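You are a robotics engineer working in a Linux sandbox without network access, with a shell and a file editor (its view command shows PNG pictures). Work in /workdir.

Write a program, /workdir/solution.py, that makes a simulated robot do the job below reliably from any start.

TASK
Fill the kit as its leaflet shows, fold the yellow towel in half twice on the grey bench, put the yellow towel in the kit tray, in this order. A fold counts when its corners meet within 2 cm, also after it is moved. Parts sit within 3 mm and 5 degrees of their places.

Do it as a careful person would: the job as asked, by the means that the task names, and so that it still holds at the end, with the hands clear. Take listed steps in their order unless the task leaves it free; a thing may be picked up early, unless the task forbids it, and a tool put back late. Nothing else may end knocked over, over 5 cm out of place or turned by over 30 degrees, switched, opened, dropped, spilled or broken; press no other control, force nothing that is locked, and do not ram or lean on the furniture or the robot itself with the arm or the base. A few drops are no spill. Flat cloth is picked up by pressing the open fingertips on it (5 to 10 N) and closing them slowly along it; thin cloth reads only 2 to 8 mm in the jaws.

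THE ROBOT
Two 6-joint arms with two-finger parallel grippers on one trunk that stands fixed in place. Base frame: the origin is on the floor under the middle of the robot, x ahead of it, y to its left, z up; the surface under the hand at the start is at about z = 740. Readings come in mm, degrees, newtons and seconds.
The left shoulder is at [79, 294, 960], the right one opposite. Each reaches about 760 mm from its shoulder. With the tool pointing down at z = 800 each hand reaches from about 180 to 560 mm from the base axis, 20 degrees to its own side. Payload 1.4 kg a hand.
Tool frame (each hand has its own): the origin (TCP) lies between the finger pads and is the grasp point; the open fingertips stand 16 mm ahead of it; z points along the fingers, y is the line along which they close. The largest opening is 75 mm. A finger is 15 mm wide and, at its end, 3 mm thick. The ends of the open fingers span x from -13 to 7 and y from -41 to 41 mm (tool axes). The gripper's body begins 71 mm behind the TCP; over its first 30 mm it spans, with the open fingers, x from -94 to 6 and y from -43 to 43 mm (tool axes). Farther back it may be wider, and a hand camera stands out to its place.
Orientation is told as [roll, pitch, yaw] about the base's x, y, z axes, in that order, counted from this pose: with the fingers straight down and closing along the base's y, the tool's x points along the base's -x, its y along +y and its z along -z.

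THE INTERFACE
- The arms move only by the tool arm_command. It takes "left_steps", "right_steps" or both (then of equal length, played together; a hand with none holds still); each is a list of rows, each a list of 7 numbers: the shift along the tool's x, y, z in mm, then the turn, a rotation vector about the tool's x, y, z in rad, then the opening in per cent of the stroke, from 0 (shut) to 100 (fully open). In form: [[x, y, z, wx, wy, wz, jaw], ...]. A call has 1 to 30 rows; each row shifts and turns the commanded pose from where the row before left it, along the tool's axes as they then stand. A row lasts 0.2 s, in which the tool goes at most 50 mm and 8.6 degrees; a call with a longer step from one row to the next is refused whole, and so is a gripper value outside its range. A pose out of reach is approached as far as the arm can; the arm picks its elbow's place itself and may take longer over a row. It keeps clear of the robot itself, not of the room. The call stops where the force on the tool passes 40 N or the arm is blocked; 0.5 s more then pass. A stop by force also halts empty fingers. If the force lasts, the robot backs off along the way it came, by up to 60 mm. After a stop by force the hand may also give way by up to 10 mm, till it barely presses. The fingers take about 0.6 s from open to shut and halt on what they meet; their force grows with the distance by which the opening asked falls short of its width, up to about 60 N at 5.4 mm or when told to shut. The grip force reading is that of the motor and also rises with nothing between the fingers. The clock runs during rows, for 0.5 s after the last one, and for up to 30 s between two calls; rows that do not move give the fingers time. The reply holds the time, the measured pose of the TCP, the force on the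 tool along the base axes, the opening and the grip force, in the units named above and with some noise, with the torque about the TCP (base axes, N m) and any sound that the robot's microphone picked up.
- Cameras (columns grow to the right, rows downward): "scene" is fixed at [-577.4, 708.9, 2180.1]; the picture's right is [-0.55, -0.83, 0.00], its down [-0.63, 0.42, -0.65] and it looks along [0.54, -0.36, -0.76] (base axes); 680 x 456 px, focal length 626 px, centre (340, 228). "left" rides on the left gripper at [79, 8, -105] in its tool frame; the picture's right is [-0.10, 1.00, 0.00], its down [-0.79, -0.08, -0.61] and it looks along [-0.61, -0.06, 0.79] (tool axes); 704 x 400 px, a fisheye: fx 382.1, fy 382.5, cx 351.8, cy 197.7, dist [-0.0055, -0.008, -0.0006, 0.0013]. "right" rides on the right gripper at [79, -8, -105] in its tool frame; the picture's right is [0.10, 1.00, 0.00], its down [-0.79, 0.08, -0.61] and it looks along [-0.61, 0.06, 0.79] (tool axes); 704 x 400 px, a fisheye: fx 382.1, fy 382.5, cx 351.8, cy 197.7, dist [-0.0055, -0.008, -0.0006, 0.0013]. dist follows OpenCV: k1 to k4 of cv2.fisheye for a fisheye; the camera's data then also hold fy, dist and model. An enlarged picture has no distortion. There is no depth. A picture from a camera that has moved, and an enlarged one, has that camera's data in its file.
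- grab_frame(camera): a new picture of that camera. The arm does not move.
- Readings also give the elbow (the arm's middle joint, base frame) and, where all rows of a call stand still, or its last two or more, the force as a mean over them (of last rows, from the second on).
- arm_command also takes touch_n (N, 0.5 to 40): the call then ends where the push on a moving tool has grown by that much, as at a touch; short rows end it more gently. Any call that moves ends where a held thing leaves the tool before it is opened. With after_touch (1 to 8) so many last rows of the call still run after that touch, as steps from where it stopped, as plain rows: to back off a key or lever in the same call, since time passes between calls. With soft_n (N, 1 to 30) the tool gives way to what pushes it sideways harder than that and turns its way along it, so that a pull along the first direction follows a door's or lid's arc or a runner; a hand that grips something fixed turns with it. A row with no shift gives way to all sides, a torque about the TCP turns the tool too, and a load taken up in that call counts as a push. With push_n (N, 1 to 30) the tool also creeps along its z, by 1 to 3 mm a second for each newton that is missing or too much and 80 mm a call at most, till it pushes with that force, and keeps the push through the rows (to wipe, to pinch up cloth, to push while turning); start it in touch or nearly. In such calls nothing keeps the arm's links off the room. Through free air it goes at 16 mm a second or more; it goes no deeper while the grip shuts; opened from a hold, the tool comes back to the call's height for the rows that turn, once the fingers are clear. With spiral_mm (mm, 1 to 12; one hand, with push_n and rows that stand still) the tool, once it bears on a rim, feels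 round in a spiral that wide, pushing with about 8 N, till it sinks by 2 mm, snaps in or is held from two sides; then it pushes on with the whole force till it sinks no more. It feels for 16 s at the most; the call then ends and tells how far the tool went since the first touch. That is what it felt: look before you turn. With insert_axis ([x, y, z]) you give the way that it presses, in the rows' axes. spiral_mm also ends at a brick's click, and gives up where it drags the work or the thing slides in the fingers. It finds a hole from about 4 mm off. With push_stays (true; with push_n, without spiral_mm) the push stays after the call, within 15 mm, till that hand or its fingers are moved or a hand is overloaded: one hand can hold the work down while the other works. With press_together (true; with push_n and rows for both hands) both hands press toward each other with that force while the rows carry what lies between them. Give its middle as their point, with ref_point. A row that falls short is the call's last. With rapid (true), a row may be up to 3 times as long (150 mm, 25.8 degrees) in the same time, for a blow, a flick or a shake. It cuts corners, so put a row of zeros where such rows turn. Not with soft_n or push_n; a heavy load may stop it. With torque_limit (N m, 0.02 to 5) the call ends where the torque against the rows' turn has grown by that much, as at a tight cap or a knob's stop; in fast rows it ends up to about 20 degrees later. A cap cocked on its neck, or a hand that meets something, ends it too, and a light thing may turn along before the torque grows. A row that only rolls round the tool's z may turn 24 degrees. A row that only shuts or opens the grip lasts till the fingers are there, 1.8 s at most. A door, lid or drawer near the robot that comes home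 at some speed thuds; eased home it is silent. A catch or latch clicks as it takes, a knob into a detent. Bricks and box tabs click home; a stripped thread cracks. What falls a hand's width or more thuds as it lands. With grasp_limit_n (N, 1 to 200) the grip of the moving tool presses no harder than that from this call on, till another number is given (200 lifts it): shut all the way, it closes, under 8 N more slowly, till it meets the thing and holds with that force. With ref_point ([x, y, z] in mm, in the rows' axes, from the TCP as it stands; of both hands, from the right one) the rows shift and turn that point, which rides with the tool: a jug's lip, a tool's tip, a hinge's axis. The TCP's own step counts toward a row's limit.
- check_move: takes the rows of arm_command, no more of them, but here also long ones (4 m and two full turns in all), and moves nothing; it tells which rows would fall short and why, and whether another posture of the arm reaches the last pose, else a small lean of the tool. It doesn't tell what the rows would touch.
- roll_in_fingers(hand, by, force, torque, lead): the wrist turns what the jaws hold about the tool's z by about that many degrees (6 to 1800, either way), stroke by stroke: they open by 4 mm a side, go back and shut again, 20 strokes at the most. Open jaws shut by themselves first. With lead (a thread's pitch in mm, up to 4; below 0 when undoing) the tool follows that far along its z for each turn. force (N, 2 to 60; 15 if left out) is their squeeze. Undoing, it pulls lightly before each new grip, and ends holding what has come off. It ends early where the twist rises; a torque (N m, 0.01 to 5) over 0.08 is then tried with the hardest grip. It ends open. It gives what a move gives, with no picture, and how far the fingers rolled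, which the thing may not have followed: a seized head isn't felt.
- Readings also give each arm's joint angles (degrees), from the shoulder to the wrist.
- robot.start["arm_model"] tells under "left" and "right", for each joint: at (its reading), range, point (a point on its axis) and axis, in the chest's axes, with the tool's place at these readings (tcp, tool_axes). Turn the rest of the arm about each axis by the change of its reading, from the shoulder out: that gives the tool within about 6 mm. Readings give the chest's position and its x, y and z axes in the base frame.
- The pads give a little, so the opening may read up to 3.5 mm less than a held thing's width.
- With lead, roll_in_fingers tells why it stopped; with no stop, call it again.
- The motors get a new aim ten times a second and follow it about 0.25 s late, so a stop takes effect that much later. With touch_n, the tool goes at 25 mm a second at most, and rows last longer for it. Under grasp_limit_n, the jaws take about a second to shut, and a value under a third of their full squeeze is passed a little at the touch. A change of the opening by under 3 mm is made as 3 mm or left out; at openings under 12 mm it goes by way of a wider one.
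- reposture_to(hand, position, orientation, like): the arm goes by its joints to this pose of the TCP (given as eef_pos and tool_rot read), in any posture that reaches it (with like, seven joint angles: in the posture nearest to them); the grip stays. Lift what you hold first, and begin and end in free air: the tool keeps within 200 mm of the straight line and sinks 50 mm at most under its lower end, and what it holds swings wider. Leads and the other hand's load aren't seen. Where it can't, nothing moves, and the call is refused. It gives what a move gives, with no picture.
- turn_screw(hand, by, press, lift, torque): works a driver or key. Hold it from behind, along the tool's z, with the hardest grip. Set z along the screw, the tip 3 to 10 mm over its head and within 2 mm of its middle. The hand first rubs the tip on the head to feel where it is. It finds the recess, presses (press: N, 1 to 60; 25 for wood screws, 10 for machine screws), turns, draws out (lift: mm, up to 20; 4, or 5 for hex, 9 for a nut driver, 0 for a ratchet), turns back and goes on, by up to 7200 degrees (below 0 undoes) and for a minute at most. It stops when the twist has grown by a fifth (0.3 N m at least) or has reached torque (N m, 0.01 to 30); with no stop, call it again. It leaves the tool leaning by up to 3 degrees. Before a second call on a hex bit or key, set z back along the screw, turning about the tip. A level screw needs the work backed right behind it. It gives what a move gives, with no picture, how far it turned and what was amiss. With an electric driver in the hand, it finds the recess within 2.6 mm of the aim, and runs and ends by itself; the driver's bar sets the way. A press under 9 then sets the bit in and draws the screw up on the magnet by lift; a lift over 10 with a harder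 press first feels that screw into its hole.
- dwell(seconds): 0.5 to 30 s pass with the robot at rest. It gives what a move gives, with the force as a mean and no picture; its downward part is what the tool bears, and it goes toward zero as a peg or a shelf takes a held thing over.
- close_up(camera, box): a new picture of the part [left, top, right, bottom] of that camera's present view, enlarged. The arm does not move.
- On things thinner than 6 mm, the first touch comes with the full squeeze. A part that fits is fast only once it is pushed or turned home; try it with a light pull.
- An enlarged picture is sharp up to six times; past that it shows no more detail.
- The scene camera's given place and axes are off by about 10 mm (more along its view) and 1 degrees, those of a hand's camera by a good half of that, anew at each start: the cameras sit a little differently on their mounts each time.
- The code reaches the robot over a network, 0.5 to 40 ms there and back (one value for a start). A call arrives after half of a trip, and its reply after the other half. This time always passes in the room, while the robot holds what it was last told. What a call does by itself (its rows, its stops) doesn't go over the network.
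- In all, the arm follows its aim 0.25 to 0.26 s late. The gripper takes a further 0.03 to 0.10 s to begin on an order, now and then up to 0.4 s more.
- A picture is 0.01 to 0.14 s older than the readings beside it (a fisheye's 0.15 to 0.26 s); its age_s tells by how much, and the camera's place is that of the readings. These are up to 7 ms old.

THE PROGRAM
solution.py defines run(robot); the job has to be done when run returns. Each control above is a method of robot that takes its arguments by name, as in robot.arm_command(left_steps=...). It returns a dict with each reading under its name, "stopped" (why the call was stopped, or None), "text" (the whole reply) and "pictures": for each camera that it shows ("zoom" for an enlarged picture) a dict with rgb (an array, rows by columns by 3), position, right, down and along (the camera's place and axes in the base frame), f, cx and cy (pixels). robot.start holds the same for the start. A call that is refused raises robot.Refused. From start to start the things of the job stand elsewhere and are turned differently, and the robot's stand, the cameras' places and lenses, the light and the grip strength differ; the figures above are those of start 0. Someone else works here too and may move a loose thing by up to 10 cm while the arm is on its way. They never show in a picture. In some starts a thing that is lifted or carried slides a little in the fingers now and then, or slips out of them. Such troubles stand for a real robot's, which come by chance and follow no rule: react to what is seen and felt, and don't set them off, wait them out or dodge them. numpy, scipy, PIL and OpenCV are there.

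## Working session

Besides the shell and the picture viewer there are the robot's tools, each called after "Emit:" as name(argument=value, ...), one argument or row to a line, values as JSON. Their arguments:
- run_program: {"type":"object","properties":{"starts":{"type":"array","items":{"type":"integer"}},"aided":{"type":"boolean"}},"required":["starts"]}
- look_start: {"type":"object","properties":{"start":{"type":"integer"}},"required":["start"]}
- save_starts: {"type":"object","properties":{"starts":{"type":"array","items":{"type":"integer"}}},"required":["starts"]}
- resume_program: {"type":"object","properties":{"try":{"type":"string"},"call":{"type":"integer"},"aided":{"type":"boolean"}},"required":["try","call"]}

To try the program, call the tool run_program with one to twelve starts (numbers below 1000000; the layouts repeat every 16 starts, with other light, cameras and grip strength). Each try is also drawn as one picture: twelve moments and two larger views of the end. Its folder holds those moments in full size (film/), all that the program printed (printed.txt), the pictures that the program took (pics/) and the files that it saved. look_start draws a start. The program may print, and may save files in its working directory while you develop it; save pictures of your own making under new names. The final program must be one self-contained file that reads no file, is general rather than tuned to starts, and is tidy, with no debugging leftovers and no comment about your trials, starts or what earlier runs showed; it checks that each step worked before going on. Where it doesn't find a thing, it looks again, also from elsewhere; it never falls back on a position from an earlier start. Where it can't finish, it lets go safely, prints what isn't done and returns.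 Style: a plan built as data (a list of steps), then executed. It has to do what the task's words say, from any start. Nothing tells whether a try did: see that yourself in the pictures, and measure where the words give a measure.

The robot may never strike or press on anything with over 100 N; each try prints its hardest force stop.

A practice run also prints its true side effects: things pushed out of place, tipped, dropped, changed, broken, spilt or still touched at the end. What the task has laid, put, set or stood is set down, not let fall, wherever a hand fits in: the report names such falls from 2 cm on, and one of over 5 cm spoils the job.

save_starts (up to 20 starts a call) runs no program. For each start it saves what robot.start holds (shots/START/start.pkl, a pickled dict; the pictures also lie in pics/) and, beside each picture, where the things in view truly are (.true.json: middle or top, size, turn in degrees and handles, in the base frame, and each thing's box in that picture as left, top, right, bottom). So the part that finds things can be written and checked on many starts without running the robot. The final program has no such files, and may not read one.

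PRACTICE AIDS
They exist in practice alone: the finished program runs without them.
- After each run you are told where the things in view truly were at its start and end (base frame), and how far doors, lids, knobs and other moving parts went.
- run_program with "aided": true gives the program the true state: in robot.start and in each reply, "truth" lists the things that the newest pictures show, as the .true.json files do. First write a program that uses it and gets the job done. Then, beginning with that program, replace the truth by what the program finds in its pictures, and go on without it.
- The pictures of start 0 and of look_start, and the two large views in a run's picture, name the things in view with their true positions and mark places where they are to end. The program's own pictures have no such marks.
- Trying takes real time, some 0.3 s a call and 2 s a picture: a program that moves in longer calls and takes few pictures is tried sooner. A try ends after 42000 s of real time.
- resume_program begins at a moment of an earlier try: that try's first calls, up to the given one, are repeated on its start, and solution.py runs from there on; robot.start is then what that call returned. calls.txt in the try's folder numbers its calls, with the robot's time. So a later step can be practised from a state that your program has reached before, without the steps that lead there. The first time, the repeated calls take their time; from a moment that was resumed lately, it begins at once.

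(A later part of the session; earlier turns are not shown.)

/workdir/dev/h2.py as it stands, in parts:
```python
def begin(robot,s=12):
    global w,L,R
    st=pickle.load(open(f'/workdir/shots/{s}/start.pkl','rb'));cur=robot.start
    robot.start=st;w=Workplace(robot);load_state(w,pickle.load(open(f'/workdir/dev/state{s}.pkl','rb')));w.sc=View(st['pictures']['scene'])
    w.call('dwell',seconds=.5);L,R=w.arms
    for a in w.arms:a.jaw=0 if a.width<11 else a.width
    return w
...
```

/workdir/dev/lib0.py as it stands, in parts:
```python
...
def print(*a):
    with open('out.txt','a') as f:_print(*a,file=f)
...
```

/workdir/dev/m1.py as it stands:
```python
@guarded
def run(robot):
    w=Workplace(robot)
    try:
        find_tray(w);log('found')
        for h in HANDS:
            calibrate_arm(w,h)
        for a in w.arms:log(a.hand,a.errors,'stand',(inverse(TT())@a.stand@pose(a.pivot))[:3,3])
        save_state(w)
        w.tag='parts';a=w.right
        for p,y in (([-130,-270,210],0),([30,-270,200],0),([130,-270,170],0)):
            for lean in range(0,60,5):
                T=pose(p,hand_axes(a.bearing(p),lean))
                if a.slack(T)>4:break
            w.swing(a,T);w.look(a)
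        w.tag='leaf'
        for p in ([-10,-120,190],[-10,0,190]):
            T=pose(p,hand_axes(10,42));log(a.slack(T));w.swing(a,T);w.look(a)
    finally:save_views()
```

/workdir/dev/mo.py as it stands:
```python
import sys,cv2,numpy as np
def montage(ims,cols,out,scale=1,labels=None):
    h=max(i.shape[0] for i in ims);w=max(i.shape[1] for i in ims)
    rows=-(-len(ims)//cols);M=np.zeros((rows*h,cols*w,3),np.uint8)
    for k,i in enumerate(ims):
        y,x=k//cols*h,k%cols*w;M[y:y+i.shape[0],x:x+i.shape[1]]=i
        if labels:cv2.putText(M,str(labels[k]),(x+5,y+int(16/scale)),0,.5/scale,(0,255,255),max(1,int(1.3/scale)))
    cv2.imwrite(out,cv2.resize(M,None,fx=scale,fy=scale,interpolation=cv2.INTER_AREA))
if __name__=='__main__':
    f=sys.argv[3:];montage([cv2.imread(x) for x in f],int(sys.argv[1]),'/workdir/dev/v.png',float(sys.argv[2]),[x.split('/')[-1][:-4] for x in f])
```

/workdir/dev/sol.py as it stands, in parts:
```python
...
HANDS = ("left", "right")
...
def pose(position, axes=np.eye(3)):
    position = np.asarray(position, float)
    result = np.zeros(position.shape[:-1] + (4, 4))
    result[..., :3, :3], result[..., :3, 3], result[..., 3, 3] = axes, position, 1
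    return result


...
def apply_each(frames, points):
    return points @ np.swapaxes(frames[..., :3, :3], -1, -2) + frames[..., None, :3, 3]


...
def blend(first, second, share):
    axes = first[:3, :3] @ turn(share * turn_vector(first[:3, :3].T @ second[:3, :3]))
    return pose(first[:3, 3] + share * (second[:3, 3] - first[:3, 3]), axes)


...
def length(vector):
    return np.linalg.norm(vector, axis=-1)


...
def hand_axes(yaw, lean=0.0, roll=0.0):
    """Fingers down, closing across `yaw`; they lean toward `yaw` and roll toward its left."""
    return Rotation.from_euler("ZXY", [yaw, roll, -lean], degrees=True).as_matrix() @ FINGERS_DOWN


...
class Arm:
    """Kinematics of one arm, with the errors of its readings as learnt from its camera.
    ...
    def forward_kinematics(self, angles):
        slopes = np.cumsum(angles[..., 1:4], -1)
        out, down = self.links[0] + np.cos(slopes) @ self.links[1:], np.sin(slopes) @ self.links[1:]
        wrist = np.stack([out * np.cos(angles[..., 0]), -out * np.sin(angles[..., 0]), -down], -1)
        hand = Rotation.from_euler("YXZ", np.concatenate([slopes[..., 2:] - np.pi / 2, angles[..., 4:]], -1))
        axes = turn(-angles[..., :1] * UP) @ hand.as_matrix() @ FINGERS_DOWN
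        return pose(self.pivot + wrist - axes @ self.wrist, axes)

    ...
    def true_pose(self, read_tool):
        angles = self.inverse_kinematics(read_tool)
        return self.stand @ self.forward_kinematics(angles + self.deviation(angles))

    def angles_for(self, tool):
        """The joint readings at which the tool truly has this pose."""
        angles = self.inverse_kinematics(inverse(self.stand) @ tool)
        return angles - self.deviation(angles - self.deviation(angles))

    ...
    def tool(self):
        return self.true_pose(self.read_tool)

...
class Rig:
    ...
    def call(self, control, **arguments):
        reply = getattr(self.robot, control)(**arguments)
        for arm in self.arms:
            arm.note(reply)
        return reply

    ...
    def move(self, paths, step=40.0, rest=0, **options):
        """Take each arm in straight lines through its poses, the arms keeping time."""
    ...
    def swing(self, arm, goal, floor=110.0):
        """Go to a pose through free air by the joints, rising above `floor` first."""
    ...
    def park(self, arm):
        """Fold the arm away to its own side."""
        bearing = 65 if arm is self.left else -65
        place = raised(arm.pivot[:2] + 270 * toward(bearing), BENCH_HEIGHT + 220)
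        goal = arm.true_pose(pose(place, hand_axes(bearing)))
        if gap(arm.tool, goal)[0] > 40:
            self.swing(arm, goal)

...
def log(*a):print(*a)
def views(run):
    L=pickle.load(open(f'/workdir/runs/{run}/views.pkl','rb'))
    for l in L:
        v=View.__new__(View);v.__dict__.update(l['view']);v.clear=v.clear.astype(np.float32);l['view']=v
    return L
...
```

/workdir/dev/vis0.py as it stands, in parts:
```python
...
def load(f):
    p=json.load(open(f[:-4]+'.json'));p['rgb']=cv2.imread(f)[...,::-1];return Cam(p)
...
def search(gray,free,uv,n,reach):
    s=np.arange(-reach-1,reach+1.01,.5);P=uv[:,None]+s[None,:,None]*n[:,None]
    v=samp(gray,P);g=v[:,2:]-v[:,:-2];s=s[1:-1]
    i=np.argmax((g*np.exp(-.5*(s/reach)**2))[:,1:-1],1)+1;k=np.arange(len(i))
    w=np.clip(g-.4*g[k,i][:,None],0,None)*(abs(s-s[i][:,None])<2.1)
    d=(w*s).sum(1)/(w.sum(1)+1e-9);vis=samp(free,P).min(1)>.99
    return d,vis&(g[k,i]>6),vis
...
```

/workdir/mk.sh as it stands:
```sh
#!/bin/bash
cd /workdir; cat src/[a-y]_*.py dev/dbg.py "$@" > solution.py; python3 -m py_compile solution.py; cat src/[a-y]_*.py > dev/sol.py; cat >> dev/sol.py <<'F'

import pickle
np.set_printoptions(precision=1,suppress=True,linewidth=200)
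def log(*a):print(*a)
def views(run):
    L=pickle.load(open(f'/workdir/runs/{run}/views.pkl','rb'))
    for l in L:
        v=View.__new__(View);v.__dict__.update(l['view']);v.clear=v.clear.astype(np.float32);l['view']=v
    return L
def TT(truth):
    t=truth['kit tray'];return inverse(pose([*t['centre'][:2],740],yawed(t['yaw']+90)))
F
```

```bash
cd /workdir && ./mk.sh dev/m1.py && cd dev && python3 -c "
from sol import *
from mo import montage
V=views('021_start12')
ims=[v['view'].rgb[...,::-1] for v in V if v['tag'] in('parts','leaf')]
montage(ims,2,'v.png',1)
C=pickle.load(open('chk.pkl','rb'))
print(len(C))
for c in C[:12]:print(c[0],np.array(c[1]).shape,c[2][:300])
"
```

```text
160
right (27, 6) every row is in reach
right (27, 6) every row is in reach
right (25, 6) right hand would fall short: row 22, 23, 24, 25 (row 22: the arm would meet the robot's body; short by 9.0 mm and 0.0 degrees; no clear posture reaches the last pose from here)
right (27, 6) right hand would fall short: row 19, 20, 21, 22, 23, 24, 25, 26, 27 (row 19: the arm would meet the robot's body; short by 13.0 mm and 0.0 degrees; no clear posture reaches the last pose from here)
right (22, 6) every row is in reach
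right (19, 6) right hand would fall short: row 6, 7, 8, 9, 10, 11, 12, 13, 14, 15, 16, 17, 18, 19 (row 6: the arm would meet the robot's body; short by 11.0 mm and 0.0 degrees; no clear posture reaches the last pose from here)
right (27, 6) every row is in reach
right (26, 6) right hand would fall short: row 20, 21, 22, 23, 24, 25, 26 (row 20: the arm would meet the robot's body; short by 9.0 mm and 0.0 degrees; no clear posture reaches the last pose from here)
right (26, 6) right hand would fall short: row 25, 26 (row 25: the arm would meet the robot's body; short by 7.0 mm and 0.0 degrees; no clear posture reaches the last pose from here; it does with the tool turned by [3.0, 14.0, 6.0] degrees about the base axes)
right (15, 6) every row is in reach
right (21, 6) every row is in reach
right (14, 6) every row is in reach
```

View /workdir/dev/v.png

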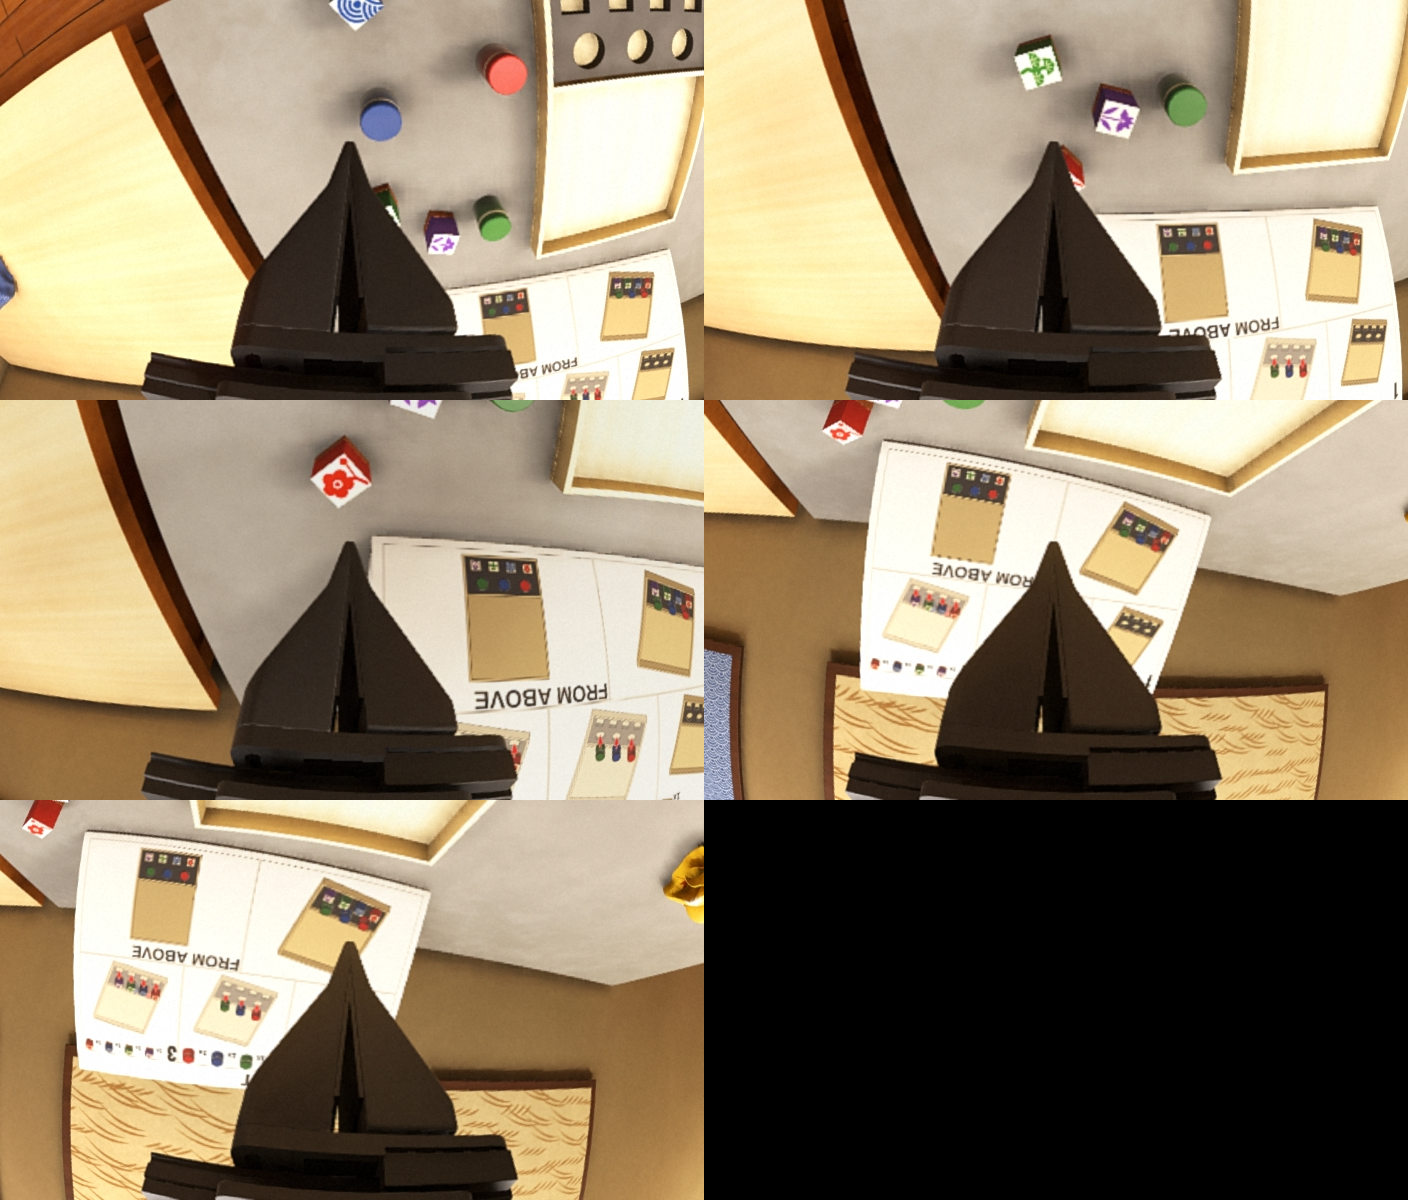

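```bash
cd /workdir/dev && cat > f1.py <<'E'
from sol import *
import re
C=pickle.load(open('chk.pkl','rb'))
st=pickle.load(open('../shots/12/start.pkl','rb'))
A={h:Arm(h,st) for h in HANDS}
print(A['left'].links,A['left'].wrist,A['left'].pivot)
def chain(a,q):
    s=np.cumsum(q[1:4]);out=a.links[0]+np.r_[0,np.cumsum(np.cos(s)*a.links[1:])];dn=np.r_[0,np.cumsum(np.sin(s)*a.links[1:])]
    return a.pivot+np.c_[out*np.cos(q[0]),-out*np.sin(q[0]),-dn]
for h,Q,t in C:
    m=re.search(r'\(row (\d+): (.*?); short by ([\d.]+)',t)
    if m:
        k=int(m[1])-1;a=A[h];q=np.array(Q)[k];T=a.forward_kinematics(q);c=chain(a,q)
        print(h[0],k,m[2][-12:],m[3],'tcp',T[:3,3].round(),'z',T[:3,2].round(1),'x',T[:3,0].round(1),'w5',c[3].round(),'w4',c[2].round(),'el',c[1].round())
E
python3 f1.py
```

```text
[ 20.  264.  252.3  74. ] [ -44.     0.  -166.3] [ 60.1 300.3 960. ]
r 21 robot's body 9.0 tcp [ 191. -201.  760.] z [ 0.1  0.4 -0.9] x [-0.9  0.5  0.1] w5 [ 215. -281.  910.] w4 [ 206. -282.  983.] el [ 121. -292. 1221.]
r 18 robot's body 13.0 tcp [ 220. -128.  760.] z [-0.3  0.3 -0.9] x [ 0.6 -0.7 -0.4] w5 [ 250. -144.  928.] w4 [ 256. -139. 1002.] el [ 144. -231. 1209.]
r 5 robot's body 11.0 tcp [271. 132. 777.] z [ 0.3 -0.2 -0.9] x [ 0.8 -0.5  0.4] w5 [183. 189. 914.] w4 [186. 199. 987.] el [ 126.  -38. 1046.]
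r 19 robot's body 9.0 tcp [201. 190. 822.] z [ 0.2  0.4 -0.9] x [-0.3 -0.8 -0.5] w5 [188. 152. 989.] w4 [ 178.  118. 1054.] el [ 115. -106. 1152.]
r 24 robot's body 7.0 tcp [ 161. -487.  760.] z [ 0.5  0.2 -0.8] x [-0.7 -0.4 -0.6] w5 [ 101. -511.  919.] w4 [ 104. -524.  992.] el [  80. -400. 1211.]
r 25 robot's body 5.0 tcp [ 150. -227.  900.] z [ 0.  -0.3 -1. ] x [-0.5 -0.8  0.2] w5 [ 171. -146. 1050.] w4 [ 180. -134. 1123.] el [  44. -322. 1220.]
r 23 robot's body 6.0 tcp [ 170. -326.  760.] z [-0.2  0.3 -0.9] x [-0.9  0.3  0.3] w5 [ 244. -388.  902.] w4 [ 265. -398.  972.] el [ 172. -353. 1203.]
r 15 robot's body 8.0 tcp [251.  88. 821.] z [ 0.4  0.5 -0.8] x [-0.5 -0.6 -0.6] w5 [211.  39. 981.] w4 [ 194.    0. 1042.] el [ 114. -180. 1199.]
r 22 robot's body 12.0 tcp [ 169. -255.  821.] z [-0.4  0.5 -0.7] x [-0.9 -0.5  0.2] w5 [ 277. -319.  939.] w4 [ 316. -322. 1002.] el [ 171. -310. 1208.]
r 11 robot's body 12.0 tcp [ 291. -224.  760.] z [ 0.4 -0.  -0.9] x [-0.9 -0.1 -0.4] w5 [ 270. -216.  930.] w4 [ 246. -226. 1000.] el [ 129. -272. 1218.]
r 21 robot's body 11.0 tcp [ 190. -427.  819.] z [ 0.  0. -1.] x [-0.5 -0.9 -0.1] w5 [ 208. -397.  988.] w4 [ 209. -398. 1062.] el [  45. -290. 1221.]
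r 19 robot's body 4.0 tcp [ 210. -285.  760.] z [ 0.  -0.2 -1. ] x [ 0.  -1.   0.2] w5 [ 207. -210.  914.] w4 [ 213. -206.  988.] el [ 125. -260. 1218.]
r 20 robot's body 8.0 tcp [ 200. -240.  774.] z [ 0.1 -0.1 -1. ] x [-0.7 -0.7 -0. ] w5 [ 208. -192.  940.] w4 [ 204. -194. 1014.] el [  91. -277. 1223.]
r 21 robot's body 5.0 tcp [ 190. -374.  775.] z [-0.2 -0.4 -0.9] x [-0.5 -0.8  0.4] w5 [ 244. -281.  909.] w4 [ 263. -279.  980.] el [ 161. -289. 1211.]
r 10 robot's body 8.0 tcp [ 302. -326.  760.] z [ 0.5  0.3 -0.8] x [-0.8 -0.1 -0.5] w5 [ 260. -367.  922.] w4 [ 232. -357.  990.] el [ 131. -323. 1218.]
r 24 robot's body 7.0 tcp [ 160. -446.  775.] z [ 0.2  0.3 -0.9] x [-0.9  0.4 -0. ] w5 [ 166. -522.  929.] w4 [ 174. -538. 1001.] el [ 110. -406. 1205.]
r 3 robot's body 4.0 tcp [230. 209. 762.] z [-0.1  0.3 -1. ] x [ 0.4 -0.9 -0.3] w5 [233. 201. 934.] w4 [ 228.  185. 1006.] el [ 147.  -48. 1056.]
r 21 robot's body 4.0 tcp [ 189. -336.  820.] z [-0.3  0.3 -0.9] x [-0.2 -1.  -0.2] w5 [ 254. -339.  979.] w4 [ 283. -345. 1047.] el [ 105. -309. 1223.]
r 22 robot's body 10.0 tcp [181. -14. 760.] z [-0.   0.3 -0.9] x [-0.8  0.5  0.2] w5 [220. -91. 909.] w4 [ 209. -105.  981.] el [ 136. -201. 1202.]
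r 20 robot's body 11.0 tcp [ 200. -419.  759.] z [-0.  -0.2 -1. ] x [ 0.2  1.  -0.2] w5 [ 198. -431.  931.] w4 [ 193. -426. 1005.] el [ 100. -337. 1222.]
r 15 robot's body 5.0 tcp [179. -82. 761.] z [-0.7  0.2 -0.7] x [ 0.4 -0.7 -0.6] w5 [280. -84. 900.] w4 [305. -59. 965.] el [ 194. -168. 1164.]
r 11 robot's body 6.0 tcp [291. 194. 778.] z [ 0.6  0.3 -0.8] x [ 0.8 -0.6  0.3] w5 [165. 172. 893.] w4 [158. 140. 959.] el [ 113.  -63. 1102.]
r 16 robot's body 12.0 tcp [241. 101. 821.] z [ 0.6  0.4 -0.8] x [ 0.3 -0.9 -0.2] w5 [137.  84. 957.] w4 [ 130.   46. 1021.] el [  92. -143. 1184.]
r 10 robot's body 9.0 tcp [ 302. -190.  760.] z [ 0.6  0.  -0.8] x [-0.7 -0.4 -0.6] w5 [ 226. -178.  914.] w4 [ 191. -203.  975.] el [ 130. -248. 1215.]
r 13 robot's body 11.0 tcp [ 271. -442.  760.] z [ 0.4  0.3 -0.9] x [-0.5  0.9  0. ] w5 [ 223. -525.  903.] w4 [ 222. -524.  977.] el [ 145. -417. 1192.]
r 15 robot's body 6.0 tcp [251. 143. 777.] z [ 0.3  0.5 -0.8] x [ 0.3 -0.9 -0.4] w5 [180. 101. 928.] w4 [168.  61. 989.] el [ 115. -116. 1160.]
r 18 robot's body 9.0 tcp [160. 113. 776.] z [-0.1  0.1 -1. ] x [-1.   0.   0.1] w5 [220. 100. 937.] w4 [ 219.   97. 1011.] el [ 139. -103. 1141.]
r 16 robot's body 10.0 tcp [ 241. -115.  760.] z [-0.1  0.6 -0.8] x [-0.9 -0.3 -0.2] w5 [ 290. -207.  896.] w4 [ 273. -214.  968.] el [ 181. -251. 1200.]
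r 11 robot's body 5.0 tcp [191. 187. 822.] z [ 0.1  0.3 -1. ] x [-0.7 -0.7 -0.2] w5 [212. 167. 991.] w4 [ 205.  146. 1062.] el [ 130.  -86. 1127.]
r 18 robot's body 4.0 tcp [ 220. -204.  759.] z [-0.3  0.3 -0.9] x [ 0.4 -0.9 -0.3] w5 [ 246. -210.  929.] w4 [ 254. -206. 1003.] el [ 134. -264. 1217.]
r 24 robot's body 5.0 tcp [ 160. -318.  899.] z [-0.1 -0.1 -1. ] x [-0.6 -0.8  0.1] w5 [ 196. -267. 1060.] w4 [ 202. -265. 1133.] el [ -35. -323. 1196.]
r 9 robot's body 4.0 tcp [311. 106. 822.] z [ 0.6  0.3 -0.8] x [-0.8  0.4 -0.5] w5 [249.  41. 968.] w4 [ 228.    3. 1028.] el [ 134. -167. 1189.]
r 23 robot's body 12.0 tcp [171.  -1. 775.] z [ 0.2  0.1 -1. ] x [-1.  -0.1 -0.2] w5 [186.  -5. 946.] w4 [ 183.  -13. 1020.] el [ 113. -176. 1198.]
r 10 robot's body 10.0 tcp [301. -77. 760.] z [ 0.5 -0.1 -0.9] x [-0.9  0.1 -0.5] w5 [257. -72. 926.] w4 [243. -88. 997.] el [ 145. -201. 1200.]
r 13 robot's body 8.0 tcp [ 271. -116.  760.] z [ 0.4 -0.4 -0.8] x [-0.6  0.6 -0.6] w5 [234. -75. 923.] w4 [240. -68. 996.] el [ 145. -190. 1196.]
r 10 robot's body 9.0 tcp [301. -76. 760.] z [ 0.6 -0.3 -0.7] x [-0.7  0.3 -0.7] w5 [228. -41. 912.] w4 [223. -48. 986.] el [ 142. -173. 1189.]
r 16 robot's body 5.0 tcp [ 179. -241.  776.] z [-0.7  0.4 -0.7] x [-0.1 -0.9 -0.4] w5 [ 292. -262.  904.] w4 [ 341. -254.  959.] el [ 222. -273. 1181.]
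r 11 robot's body 4.0 tcp [291.  11. 776.] z [ 0.6  0.3 -0.7] x [-0.5 -0.5 -0.7] w5 [210. -22. 924.] w4 [188. -64. 981.] el [ 125. -179. 1197.]
r 10 robot's body 7.0 tcp [301.  16. 776.] z [ 0.5 -0.2 -0.8] x [-0.8 -0.4 -0.4] w5 [255.  71. 932.] w4 [ 254.   69. 1006.] el [ 156. -116. 1146.]
r 9 robot's body 5.0 tcp [311. -77. 761.] z [ 0.8 -0.1 -0.6] x [-0.6 -0.5 -0.6] w5 [211. -41. 896.] w4 [194. -69. 962.] el [ 138. -167. 1188.]
r 22 robot's body 8.0 tcp [ 180. -286.  760.] z [-0.1 -0.2 -1. ] x [-1.  -0.1  0.1] w5 [ 240. -254.  918.] w4 [ 250. -251.  991.] el [ 141. -279. 1216.]
r 12 robot's body 6.0 tcp [ 281. -420.  760.] z [ 0.4  0.2 -0.9] x [-0.6  0.8 -0.1] w5 [ 242. -481.  916.] w4 [ 233. -472.  988.] el [ 142. -381. 1206.]
r 12 robot's body 4.0 tcp [281. -58. 760.] z [ 0.5  0.1 -0.8] x [ 0.5 -0.9  0.2] w5 [171. -44. 891.] w4 [159. -71. 960.] el [ 119. -164. 1191.]
r 19 robot's body 12.0 tcp [ 210. -182.  820.] z [ 0.   0.7 -0.8] x [ 0.5 -0.6 -0.5] w5 [ 180. -262.  969.] w4 [ 159. -269. 1040.] el [ -27. -327. 1199.]
r 9 robot's body 4.0 tcp [181. 266. 763.] z [-0.1  0.4 -0.9] x [-0.9  0.4  0.2] w5 [231. 186. 906.] w4 [222. 162. 976.] el [ 146.  -57. 1075.]
r 14 robot's body 12.0 tcp [ 261. -304.  760.] z [ 0.3 -0.3 -0.9] x [-0.6  0.7 -0.4] w5 [ 241. -281.  929.] w4 [ 221. -283. 1000.] el [ 103. -295. 1223.]
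r 20 robot's body 7.0 tcp [ 199. -302.  820.] z [-0.2  0.3 -0.9] x [0.2 1.  0.2] w5 [ 230. -388.  966.] w4 [ 251. -400. 1036.] el [ 101. -321. 1223.]
r 16 robot's body 10.0 tcp [180.  94. 821.] z [-0.4  0.4 -0.9] x [-0.5 -0.8 -0.1] w5 [264.  70. 969.] w4 [ 258.   60. 1042.] el [ 151. -134. 1163.]
r 21 robot's body 6.0 tcp [ 190. -182.  774.] z [-0.   0.2 -1. ] x [-0.8 -0.6 -0.1] w5 [ 227. -183.  943.] w4 [ 221. -186. 1016.] el [ 102. -270. 1222.]
r 21 robot's body 5.0 tcp [ 191. -500.  760.] z [ 0.4 -0.4 -0.8] x [-0.9 -0.4 -0.2] w5 [ 171. -416.  909.] w4 [ 144. -387.  972.] el [ 109. -351. 1219.]
r 21 robot's body 4.0 tcp [190. -77. 760.] z [-0.1 -0.1 -1. ] x [-0.6 -0.7  0.2] w5 [239. -21. 915.] w4 [246. -10. 988.] el [ 154. -153. 1174.]
r 16 robot's body 6.0 tcp [191. 142. 821.] z [ 0.2  0.1 -1. ] x [-0.8 -0.6 -0.2] w5 [194. 145. 993.] w4 [ 190.  131. 1066.] el [ 121.  -99. 1143.]
r 21 robot's body 13.0 tcp [ 190. -318.  819.] z [-0.  0. -1.] x [ 0. -1. -0.] w5 [ 189. -281.  987.] w4 [ 188. -281. 1061.] el [ -17. -311. 1205.]
r 20 robot's body 5.0 tcp [ 200. -415.  760.] z [-0.3 -0.2 -0.9] x [ 0.3  0.9 -0.3] w5 [ 236. -413.  928.] w4 [ 244. -418. 1001.] el [ 132. -346. 1216.]
r 11 robot's body 10.0 tcp [ 292. -112.  760.] z [ 0.4  0.3 -0.9] x [-0.7  0.6 -0.2] w5 [ 252. -185.  911.] w4 [ 219. -204.  974.] el [ 146. -248. 1212.]
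r 21 robot's body 6.0 tcp [ 190. -306.  760.] z [-0.2 -0.1 -1. ] x [-0.4 -0.9  0.2] w5 [ 240. -250.  914.] w4 [ 255. -245.  987.] el [ 149. -275. 1214.]
r 15 robot's body 9.0 tcp [ 251. -163.  820.] z [ 0.6  0.2 -0.8] x [-0.4 -0.8 -0.5] w5 [ 169. -164.  971.] w4 [ 143. -197. 1032.] el [  36. -330. 1217.]
r 21 robot's body 12.0 tcp [ 191. -473.  760.] z [ 0.7  0.2 -0.7] x [-0.7 -0.2 -0.7] w5 [ 106. -492.  908.] w4 [ 106. -493.  982.] el [  82. -393. 1213.]
r 18 robot's body 4.0 tcp [180. -44. 820.] z [-0.3 -0.1 -1. ] x [-0.8 -0.4  0.3] w5 [260.  -2. 967.] w4 [ 271.   14. 1038.] el [ 154. -160. 1179.]
r 24 robot's body 11.0 tcp [ 160. -344.  900.] z [ 0.3 -0.6 -0.7] x [-0.5  0.5 -0.7] w5 [ 138. -262. 1049.] w4 [ 140. -261. 1123.] el [ -85. -370. 1152.]
r 16 robot's body 12.0 tcp [190.  82. 776.] z [-0.1  0.  -1. ] x [-0.5 -0.9 -0. ] w5 [221. 114. 942.] w4 [ 220.  113. 1016.] el [ 140.  -95. 1133.]
r 14 robot's body 11.0 tcp [261.  12. 761.] z [ 0.4  0.4 -0.8] x [-0.6 -0.6 -0.6] w5 [214. -35. 919.] w4 [192. -74. 979.] el [ 129. -182. 1197.]
r 11 robot's body 11.0 tcp [261. 211. 777.] z [ 0.1  0.3 -0.9] x [ 0.8 -0.6 -0.1] w5 [205. 185. 938.] w4 [ 198.  162. 1008.] el [ 131.  -64. 1097.]
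r 11 robot's body 4.0 tcp [291. 148. 762.] z [ 0.5  0.1 -0.9] x [-0.7 -0.5 -0.4] w5 [244. 155. 927.] w4 [236. 135. 998.] el [ 150.  -77. 1105.]
r 14 robot's body 13.0 tcp [ 261. -215.  820.] z [ 0.6 -0.3 -0.7] x [-0.1  0.8 -0.5] w5 [ 161. -199.  959.] w4 [ 146. -214. 1030.] el [  24. -336. 1214.]
r 15 robot's body 7.0 tcp [250.  54. 761.] z [-0.  0. -1.] x [ 0.7 -0.7 -0. ] w5 [224.  80. 929.] w4 [ 224.   78. 1003.] el [ 142. -111. 1148.]
r 21 robot's body 4.0 tcp [191. 111. 821.] z [ 0.3  0.4 -0.9] x [-0.9  0.2 -0.3] w5 [176.  37. 975.] w4 [ 165.    4. 1040.] el [ 101. -180. 1201.]
r 15 robot's body 5.0 tcp [241. 256. 763.] z [ 0.   0.7 -0.8] x [ 0.5 -0.7 -0.6] w5 [219. 177. 914.] w4 [204. 132. 972.] el [ 136.  -71. 1104.]
r 20 robot's body 10.0 tcp [200.  13. 775.] z [-0.3  0.5 -0.8] x [-0.8 -0.6 -0.1] w5 [279. -46. 916.] w4 [267. -60. 988.] el [ 164. -180. 1185.]
r 16 robot's body 5.0 tcp [ 241. -323.  760.] z [ 0.4 -0.5 -0.7] x [-0.5 -0.8  0.3] w5 [ 188. -197.  864.] w4 [ 187. -198.  938.] el [ 177. -206. 1190.]
r 12 robot's body 10.0 tcp [230. 127. 761.] z [-0.3  0.2 -0.9] x [ 0.8 -0.4 -0.4] w5 [250. 117. 932.] w4 [ 250.  117. 1006.] el [ 156.  -89. 1118.]
r 9 robot's body 11.0 tcp [311. 232. 823.] z [ 0.7  0.3 -0.6] x [-0.6  0.6 -0.5] w5 [216. 161. 947.] w4 [ 201.  116. 1004.] el [ 131.  -91. 1131.]
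r 21 robot's body 10.0 tcp [ 190. -173.  820.] z [ 0.2 -0.5 -0.9] x [-0.7  0.6 -0.4] w5 [ 191. -121.  984.] w4 [ 204. -104. 1055.] el [  92. -256. 1222.]
r 17 robot's body 11.0 tcp [ 232. -442.  760.] z [ 0.4 -0.2 -0.9] x [-0.8 -0.5 -0.3] w5 [ 196. -384.  918.] w4 [ 166. -365.  983.] el [  99. -324. 1223.]
r 21 robot's body 5.0 tcp [ 169. -443.  820.] z [-0.4  0.  -0.9] x [-0.9  0.1  0.4] w5 [ 279. -455.  953.] w4 [ 301. -471. 1021.] el [ 159. -370. 1204.]
r 16 robot's body 6.0 tcp [ 179. -191.  821.] z [-0.4 -0.5 -0.8] x [-0.8  0.6  0.1] w5 [ 282. -143.  950.] w4 [ 318. -117. 1009.] el [ 177. -217. 1193.]
r 24 robot's body 9.0 tcp [160. -98. 760.] z [-0.1  0.  -1. ] x [-1.   0.   0.1] w5 [ 219. -101.  921.] w4 [221. -98. 995.] el [ 134. -207. 1205.]
l 12 robot's body 10.0 tcp [ 281. -209.  763.] z [ 0.3 -0.6 -0.7] x [-0.8  0.1 -0.5] w5 [ 264. -113.  905.] w4 [241. -67. 958.] el [ 159.  100. 1128.]
l 14 robot's body 7.0 tcp [220. -16. 776.] z [-0.1  0.2 -1. ] x [0.3 0.9 0.2] w5 [226. -97. 928.] w4 [ 234. -116.  999.] el [ 149.   88. 1120.]
l 24 robot's body 11.0 tcp [160. 141. 760.] z [-0.  0. -1.] x [-1.  0.  0.] w5 [208. 139. 925.] w4 [209. 138. 999.] el [ 121.  234. 1215.]
l 10 robot's body 12.0 tcp [301. 372. 760.] z [ 0.6 -0.2 -0.8] x [-0.7 -0.6 -0.3] w5 [241. 439. 907.] w4 [221. 424. 976.] el [ 145.  365. 1209.]
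l 19 robot's body 9.0 tcp [210. 355. 820.] z [ 0.4  0.5 -0.8] x [-0.7  0.7  0. ] w5 [175. 245. 947.] w4 [ 161.  251. 1020.] el [  18.  321. 1215.]
l 25 robot's body 11.0 tcp [150. 287. 900.] z [ 0.2 -0.6 -0.7] x [-0.9  0.3 -0.5] w5 [ 153.  383. 1043.] w4 [ 172.  400. 1113.] el [  -4.  243. 1202.]
l 13 robot's body 10.0 tcp [271.  21. 761.] z [ 0.6  0.  -0.8] x [0.2 1.  0.1] w5 [166. -25. 889.] w4 [161. -11. 961.] el [ 116.  127. 1168.]
l 18 robot's body 8.0 tcp [221. 164. 775.] z [ 0.1 -0.6 -0.8] x [-0.5  0.6 -0.6] w5 [230. 239. 929.] w4 [205. 248. 999.] el [  97.  287. 1223.]
l 15 robot's body 4.0 tcp [251.  19. 760.] z [ 0.3 -0.3 -0.9] x [ 0.3  0.9 -0.2] w5 [189.  34. 920.] w4 [175.  62. 987.] el [ 117.  184. 1200.]
l 16 robot's body 4.0 tcp [189. 140. 821.] z [-0.5 -0.  -0.8] x [-0.3  0.9  0.1] w5 [291. 105. 955.] w4 [ 315.   86. 1022.] el [ 172.  206. 1192.]
l 11 robot's body 10.0 tcp [ 200. -276.  823.] z [-0.5 -0.6 -0.6] x [ 0.9 -0.2 -0.5] w5 [ 240. -167.  950.] w4 [ 226. -131. 1013.] el [ 143.   84. 1117.]
l 24 robot's body 7.0 tcp [160. 352. 899.] z [ 0.1  0.1 -1. ] x [-0.5 -0.8 -0.2] w5 [ 169.  366. 1070.] w4 [ 160.  360. 1144.] el [ -54.  232. 1175.]
l 22 robot's body 4.0 tcp [180. 291. 900.] z [ 0.4  0.2 -0.9] x [-0.3  0.9  0. ] w5 [ 121.  224. 1046.] w4 [ 113.  234. 1119.] el [ -43.  429. 1148.]
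l 14 robot's body 5.0 tcp [261. 376. 900.] z [ 0.6  0.5 -0.7] x [-0.8 -0.  -0.6] w5 [ 201.  300. 1042.] w4 [ 155.  300. 1100.] el [ -90.  300. 1162.]
l 20 robot's body 11.0 tcp [201.  61. 775.] z [ 0.  -0.7 -0.7] x [-0.   0.7 -0.7] w5 [197. 145. 925.] w4 [168. 178. 984.] el [ 107.  248. 1219.]
l 21 robot's body 12.0 tcp [190. -24. 820.] z [ 0.  -0.1 -1. ] x [-0.   1.  -0.1] w5 [191. -56. 989.] w4 [ 189.  -51. 1063.] el [ 113.  156. 1187.]
l 22 robot's body 4.0 tcp [180.  98. 760.] z [-0.4 -0.3 -0.8] x [-0.   0.9 -0.4] w5 [253. 115. 915.] w4 [258. 110. 988.] el [ 157.  207. 1198.]
l 15 robot's body 4.0 tcp [ 251. -157.  762.] z [ 0.1 -0.4 -0.9] x [-0.8  0.5 -0.3] w5 [ 277. -105.  924.] w4 [263. -77. 991.] el [ 164.  106. 1132.]
l 10 robot's body 13.0 tcp [302. 291. 760.] z [ 0.5  0.1 -0.8] x [-0.8  0.3 -0.5] w5 [247. 264. 921.] w4 [209. 272. 984.] el [ 123.  288. 1220.]
l 10 robot's body 8.0 tcp [301. 132. 760.] z [ 0.5  0.3 -0.8] x [-0.7 -0.4 -0.6] w5 [244. 100. 919.] w4 [235. 109. 992.] el [ 143.  210. 1203.]
l 22 robot's body 9.0 tcp [160. -51. 760.] z [-0.1 -0.  -1. ] x [-1.  -0.   0.1] w5 [220. -49. 922.] w4 [221. -52. 996.] el [ 141.  124. 1158.]
l 15 robot's body 12.0 tcp [251. 444. 760.] z [-0.   0.6 -0.8] x [-1.  -0.1 -0.1] w5 [299. 350. 896.] w4 [290. 349. 970.] el [ 188.  327. 1200.]
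l 21 robot's body 12.0 tcp [190. 261. 820.] z [-0.   0.1 -1. ] x [-0.3  0.9  0.1] w5 [210. 201. 980.] w4 [ 216.  198. 1053.] el [  60.  300. 1223.]
l 22 robot's body 9.0 tcp [180. 423. 775.] z [-0.1  0.4 -0.9] x [-0.9 -0.3 -0.1] w5 [236. 363. 926.] w4 [ 231.  361. 1000.] el [ 117.  321. 1221.]
l 24 robot's body 10.0 tcp [160. 198. 760.] z [-0.1  0.4 -0.9] x [-1.   0.1  0.2] w5 [225. 126. 903.] w4 [245. 105. 970.] el [ 161.  193. 1191.]
l 20 robot's body 12.0 tcp [170.  79. 820.] z [-0.3  0.1 -0.9] x [-0.9  0.3  0.4] w5 [265.  49. 960.] w4 [ 279.   32. 1031.] el [ 155.  184. 1190.]
l 20 robot's body 6.0 tcp [200. 378. 774.] z [ 0.1 -0.  -1. ] x [-0.6  0.8 -0.1] w5 [218. 350. 943.] w4 [ 215.  349. 1017.] el [  77.  306. 1224.]
l 24 robot's body 13.0 tcp [160. 129. 775.] z [-0.3 -0.3 -0.9] x [-0.9 -0.2  0.4] w5 [251. 180. 911.] w4 [260. 175. 985.] el [ 158.  239. 1206.]
l 19 robot's body 11.0 tcp [210. 430. 775.] z [-0.1  0.7 -0.7] x [-0.5 -0.6 -0.6] w5 [245. 340. 918.] w4 [237. 339. 991.] el [ 130.  316. 1219.]
l 15 robot's body 4.0 tcp [251. 527. 760.] z [ 0.2  0.2 -1. ] x [-0.6 -0.8 -0.3] w5 [250. 525. 932.] w4 [ 237.  510. 1003.] el [ 138.  393. 1204.]
l 19 robot's body 7.0 tcp [211.  45. 775.] z [ 0.2 -0.4 -0.9] x [-0.3  0.8 -0.5] w5 [199.  80. 943.] w4 [ 181.  108. 1009.] el [ 104.  230. 1216.]
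l 11 robot's body 4.0 tcp [ 281. -200.  823.] z [ 0.5 -0.1 -0.8] x [0.6 0.7 0.3] w5 [ 165. -208.  950.] w4 [ 161. -187. 1021.] el [ 111.   52. 1083.]
l 11 robot's body 6.0 tcp [291. -14. 776.] z [ 0.7  0.  -0.7] x [-0.4  0.8 -0.4] w5 [195. -55. 912.] w4 [188. -36. 983.] el [ 126.  127. 1166.]
l 18 robot's body 9.0 tcp [220. 131. 760.] z [ 0.1  0.3 -0.9] x [0.2 0.9 0.3] w5 [202.  38. 904.] w4 [211.  21. 975.] el [ 140.  153. 1179.]
l 22 robot's body 5.0 tcp [180.  85. 760.] z [-0.2 -0.1 -1. ] x [-0.7 -0.6  0.3] w5 [251. 131. 909.] w4 [257. 125. 983.] el [ 160.  212. 1199.]
l 14 robot's body 8.0 tcp [ 261. -141.  762.] z [ 0.5 -0.1 -0.8] x [-0.4  0.9 -0.3] w5 [ 188. -167.  915.] w4 [ 183. -150.  987.] el [ 124.   67. 1102.]
l 14 robot's body 4.0 tcp [261. -54. 761.] z [ 0.6 -0.2 -0.8] x [-0.2  0.9 -0.4] w5 [173. -65. 908.] w4 [165. -37. 976.] el [ 115.  123. 1165.]
l 10 robot's body 4.0 tcp [302. 143. 761.] z [ 0.4 -0.5 -0.8] x [-0.8 -0.6 -0.1] w5 [265. 246. 893.] w4 [224. 257. 954.] el [ 181.  268. 1202.]
l 16 robot's body 4.0 tcp [240. 220. 760.] z [-0.1  0.4 -0.9] x [0.5 0.8 0.3] w5 [237. 124. 903.] w4 [255. 106. 972.] el [ 165.  195. 1190.]
l 20 robot's body 4.0 tcp [200. 171. 819.] z [ 0.  -0.1 -1. ] x [-0.3  0.9 -0.1] w5 [208. 150. 990.] w4 [ 202.  156. 1063.] el [  66.  295. 1224.]
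l 11 robot's body 13.0 tcp [291. 243. 760.] z [ 0.4  0.5 -0.8] x [-0.8 -0.3 -0.6] w5 [254. 176. 914.] w4 [246. 182. 987.] el [ 147.  245. 1211.]
```

```bash
cd /workdir/dev && cat > f2.py <<'E'
from sol import *
import re
C=pickle.load(open('chk.pkl','rb'))
st=pickle.load(open('../shots/12/start.pkl','rb'))
A={h:Arm(h,st) for h in HANDS}
B=[];F=[]
for h,Q,t in C:
    m=re.search(r'\(row (\d+): (.*?); short by ([\d.]+)',t);a=A[h];T=a.forward_kinematics(np.array(Q))
    if m:
        k=int(m[1])-1;d=float(m[3]);B.append(blend(T[k],T[k-1],d/10));F+=list(T[:max(k-2,0)])
    else:F+=list(T)
B=np.array(B);F=np.array(F)
def spheres(p):
    S=[]
    for x,y,z,r in p.reshape(-1,4):S+=[[x,y,z,r],[x,-y,z,r]]
    return np.array(S)
def room(T,p,full=False):
    X,Y,Z0,Z1,R,ZS=p[:6];S=spheres(p[6:]);P=apply_each(T,S[:,:3]);x,y,z=np.moveaxis(P,-1,0)
    d=np.stack([x-X,abs(y)-Y,np.maximum(z-Z1,Z0-z)],-1);plat=length(np.maximum(d,0))+np.minimum(d.max(-1),0)
    d=np.stack([np.hypot(x-60,abs(y)-300)-R,np.maximum(z-ZS,Z1-z)],-1);sh=length(np.maximum(d,0))+np.minimum(d.max(-1),0)
    r=np.minimum(plat,sh)-S[:,3]
    return r if full else r.min(1)
p0=np.array([150,450,850,890,60,990, 0,5,0,15, -70,25,-85,25, -20,25,-85,25, 79,5,-105,30, -44,0,-166,45,-44,0,-120,40.])
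r=least_squares(lambda p:np.r_[room(B,p),np.minimum(room(F,p),0),(p-p0)*.1],p0,loss='soft_l1',f_scale=4)
print(r.x[:6],'\n',r.x[6:].reshape(-1,4));e=room(B,r.x);print(np.percentile(e,[0,5,25,50,75,95,100]),room(F,r.x).min());print(np.bincount(room(B,r.x,1).argmin(1)//2))
E
python3 f2.py
```

```text
[157.5 431.5 795.  861.2  53.  978.5] 
 [[  -9.2    3.1    4.4   31.7]
 [ -80.2   26.8  -65.2   26.8]
 [  -5.    35.4  -58.    20.5]
 [  91.4    8.6 -126.8   12.2]
 [ -45.4   -0.  -168.1   34.6]
 [ -39.6    0.6 -133.6   33.6]]
[-10.7  -6.1  -1.8  -0.2   1.9   6.    9.6] -0.6753687953767127
[14 21 36 44  3]
```

```bash
cd /workdir && cat > dev/p1.py <<'E'
@guarded
def run(robot):
    begin(robot);np.set_printoptions(precision=2)
    w.park(L)
    a=R
    def err(G):return np.degrees(a.angles_for(a.tool)-a.angles_for(G))
    for p,y in (([-136,26,60],0),([-85,-64,60],60)):
        G=pose(p,hand_axes(y,5));w.swing(a,G);log('swing',err(G),a.tool[:3,3]-G[:3,3],np.degrees(a.angles_for(G)))
        for i in range(3):
            w.move({a:[G]},rest=1);log('again',err(G),a.tool[:3,3]-G[:3,3])
        w.call('dwell',seconds=2);log('dwell',err(G),a.tool[:3,3]-G[:3,3])
        for s in (1,-1):
          for d in (.1,.2,.3,.4,.5,.7,1,1.5):
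            q=a.angles_for(a.tool);T=a.true_pose(a.forward_kinematics(q+s*np.radians(d)*np.array([1,1,-1,1,1,1])));w.move({a:[T]},rest=1);log('cmd',s*d,np.degrees(a.angles_for(a.tool)-q))
E
./mk.sh dev/h2.py dev/p1.py
```

```text
(no output)
```

Emit:
run_program(
  starts=[12],
  aided=true,
)

```text
start 12: the program ran to its end; ended at 52 s after 44 calls; force stops 0; side effects: none; picture: runs/033_start12/film.png
truly, at the start (base frame, mm): red plum stamp middle [544.0, -384.0, 760.0], turned -145.0 degrees; blue wave stamp middle [236.0, -366.0, 760.0], turned -152.0 degrees; green pine stamp middle [437.0, -390.0, 760.0], turned 10.0 degrees; purple iris stamp middle [486.0, -334.0, 760.0], turned -20.0 degrees; red ink jar middle [313.0, -261.0, 760.0], turned 162.0 degrees; blue ink jar middle [334.0, -370.0, 760.0], turned -70.0 degrees; green ink jar middle [480.0, -277.0, 760.0], turned 2.0 degrees; yellow towel middle [368.0, 324.0, 759.0], its own corners [[394.0, 341.0, 741.0], [380.0, 239.0, 746.0], [397.0, 271.0, 793.0], [275.0, 432.0, 741.0]], 26% lying open; grey bench top [535.0, 80.0, 740.0], turned 90.0 degrees; kit tray top [449.0, -105.0, 745.0], turned 90.0 degrees; kit tray middle [395.0, -105.0, 753.0], turned -90.0 degrees
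truly, at the end (base frame, mm): red plum stamp middle [544.0, -384.0, 760.0], turned -145.0 degrees; blue wave stamp middle [236.0, -366.0, 760.0], turned -152.0 degrees; green pine stamp middle [437.0, -390.0, 760.0], turned 10.0 degrees; purple iris stamp middle [486.0, -334.0, 760.0], turned -20.0 degrees; red ink jar middle [313.0, -261.0, 760.0], turned 162.0 degrees; blue ink jar middle [334.0, -370.0, 760.0], turned -70.0 degrees; green ink jar middle [480.0, -277.0, 760.0], turned 2.0 degrees; yellow towel middle [368.0, 324.0, 759.0], its own corners [[394.0, 341.0, 741.0], [380.0, 239.0, 746.0], [397.0, 271.0, 793.0], [275.0, 432.0, 741.0]], 26% lying open; grey bench top [535.0, 80.0, 740.0], turned 90.0 degrees; kit tray top [449.0, -105.0, 745.0], turned 90.0 degrees; kit tray middle [395.0, -105.0, 753.0], turned -90.0 degrees; kit leaflet middle [728.0, -167.0, 873.0], turned -96.0 degrees
```

```bash
cd /workdir && cat $(ls -d runs/* | tail -1)/out.txt
```

```text
[3 5s] swing [ 0.01 -0.24 -0.07  0.05  0.34  0.1 ] [-0.01  1.26  1.51] [-45.44 -67.96 107.32  45.72  -4.04 -43.7 ]
[4 5s] again [ 0.05 -0.26  0.25 -0.25  0.34  0.13] [-0.52  0.45  0.52]
[5 6s] again [-0.04  0.23  0.14  0.09 -0.27 -0.3 ] [-0.99 -1.68 -1.63]
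[6 7s] again [ 0.02  0.13  0.28 -0.25 -0.25 -0.03] [-0.31 -1.48 -1.65]
[7 8s] dwell [ 0.02  0.13  0.28 -0.25 -0.25 -0.03] [-0.31 -1.48 -1.65]
[8 8s] cmd 0.1 [0. 0. 0. 0. 0. 0.]
[9 9s] cmd 0.2 [ 0.08  0.12 -0.46  0.42  0.07 -0.02]
[10 9s] cmd 0.3 [ 0.1   0.23 -0.45  0.4  -0.04  0.49]
[11 10s] cmd 0.4 [ 0.52  0.43 -0.49  0.41  0.51  0.4 ]
[12 10s] cmd 0.5 [ 0.61  0.42 -0.38  0.44  0.52  0.58]
[13 11s] cmd 0.7 [ 0.78  1.06 -1.14  0.94  0.84  0.63]
[14 11s] cmd 1 [ 0.65  0.66 -0.7   0.91  0.68  0.61]
[15 12s] cmd 1.5 [ 1.76  1.21 -0.97  0.94  1.72  2.13]
[16 12s] cmd -0.1 [ 0.01  0.28 -0.29  0.29 -0.03  0.01]
[17 13s] cmd -0.2 [-0.04  0.12 -0.05  0.01  0.06 -0.04]
[18 13s] cmd -0.3 [-0.17 -0.18  0.51 -0.55 -0.05 -0.37]
[19 14s] cmd -0.4 [-0.49 -0.01 -0.09  0.2  -0.44 -0.39]
[20 14s] cmd -0.5 [-0.44 -0.36  0.19 -0.37 -0.45 -0.34]
[21 15s] cmd -0.7 [-0.73 -0.81  0.65 -0.53 -0.74 -0.61]
[22 15s] cmd -1 [-0.94 -1.19  1.26 -1.21 -0.97 -1.39]
[23 16s] cmd -1.5 [-1.54 -1.23  1.33 -1.42 -1.52 -1.36]
[24 17s] swing [-0.7  -0.98 -0.1   0.   -0.53 -0.83] [1.5  3.83 4.86] [-31.78 -70.09 110.76  43.66   1.76  29.75]
[25 18s] again [-0.11  0.21  0.11 -0.16 -0.09  0.12] [-0.65 -0.24 -1.32]
[26 19s] again [-0.03  0.19  0.15 -0.17 -0.09  0.19] [-0.56 -0.63 -1.31]
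[27 19s] again [ 0.38  0.19  0.2  -0.11  0.32  0.31] [-0.68 -1.74 -1.56]
[28 20s] dwell [ 0.38  0.19  0.2  -0.11  0.32  0.31] [-0.68 -1.74 -1.56]
[29 21s] cmd 0.1 [0. 0. 0. 0. 0. 0.]
[30 21s] cmd 0.2 [ 0.22 -0.01  0.01 -0.    0.    0.02]
[31 22s] cmd 0.3 [ 0.33  0.2  -0.48  0.68  0.49  0.24]
[32 22s] cmd 0.4 [ 0.44  0.46 -0.47  0.31  0.32  0.35]
[33 23s] cmd 0.5 [ 0.48  0.26 -0.29  0.34  0.32  0.39]
[34 23s] cmd 0.7 [ 0.6   0.71 -0.74  0.78  0.81  0.94]
[35 24s] cmd 1 [ 1.01  1.06 -0.93  0.97  0.93  0.87]
[36 24s] cmd 1.5 [ 1.58  1.49 -1.16  1.1   1.82  1.32]
[37 25s] cmd -0.1 [ 0.13 -0.01 -0.06  0.17 -0.05  0.13]
[38 25s] cmd -0.2 [-0.11 -0.01  0.   -0.03 -0.08  0.18]
[39 26s] cmd -0.3 [-0.25 -0.3   0.41 -0.36 -0.33 -0.18]
[40 26s] cmd -0.4 [-0.44 -0.16 -0.03 -0.01 -0.26 -0.36]
[41 27s] cmd -0.5 [-0.37 -0.26  0.38 -0.32 -0.26 -0.29]
[42 27s] cmd -0.7 [-0.72 -0.62  0.44 -0.63 -0.77 -1.08]
[43 28s] cmd -1 [-0.97 -0.86  1.07 -0.92 -1.05 -0.82]
[44 28s] cmd -1.5 [-1.58 -1.95  1.84 -1.79 -1.56 -1.37]
```

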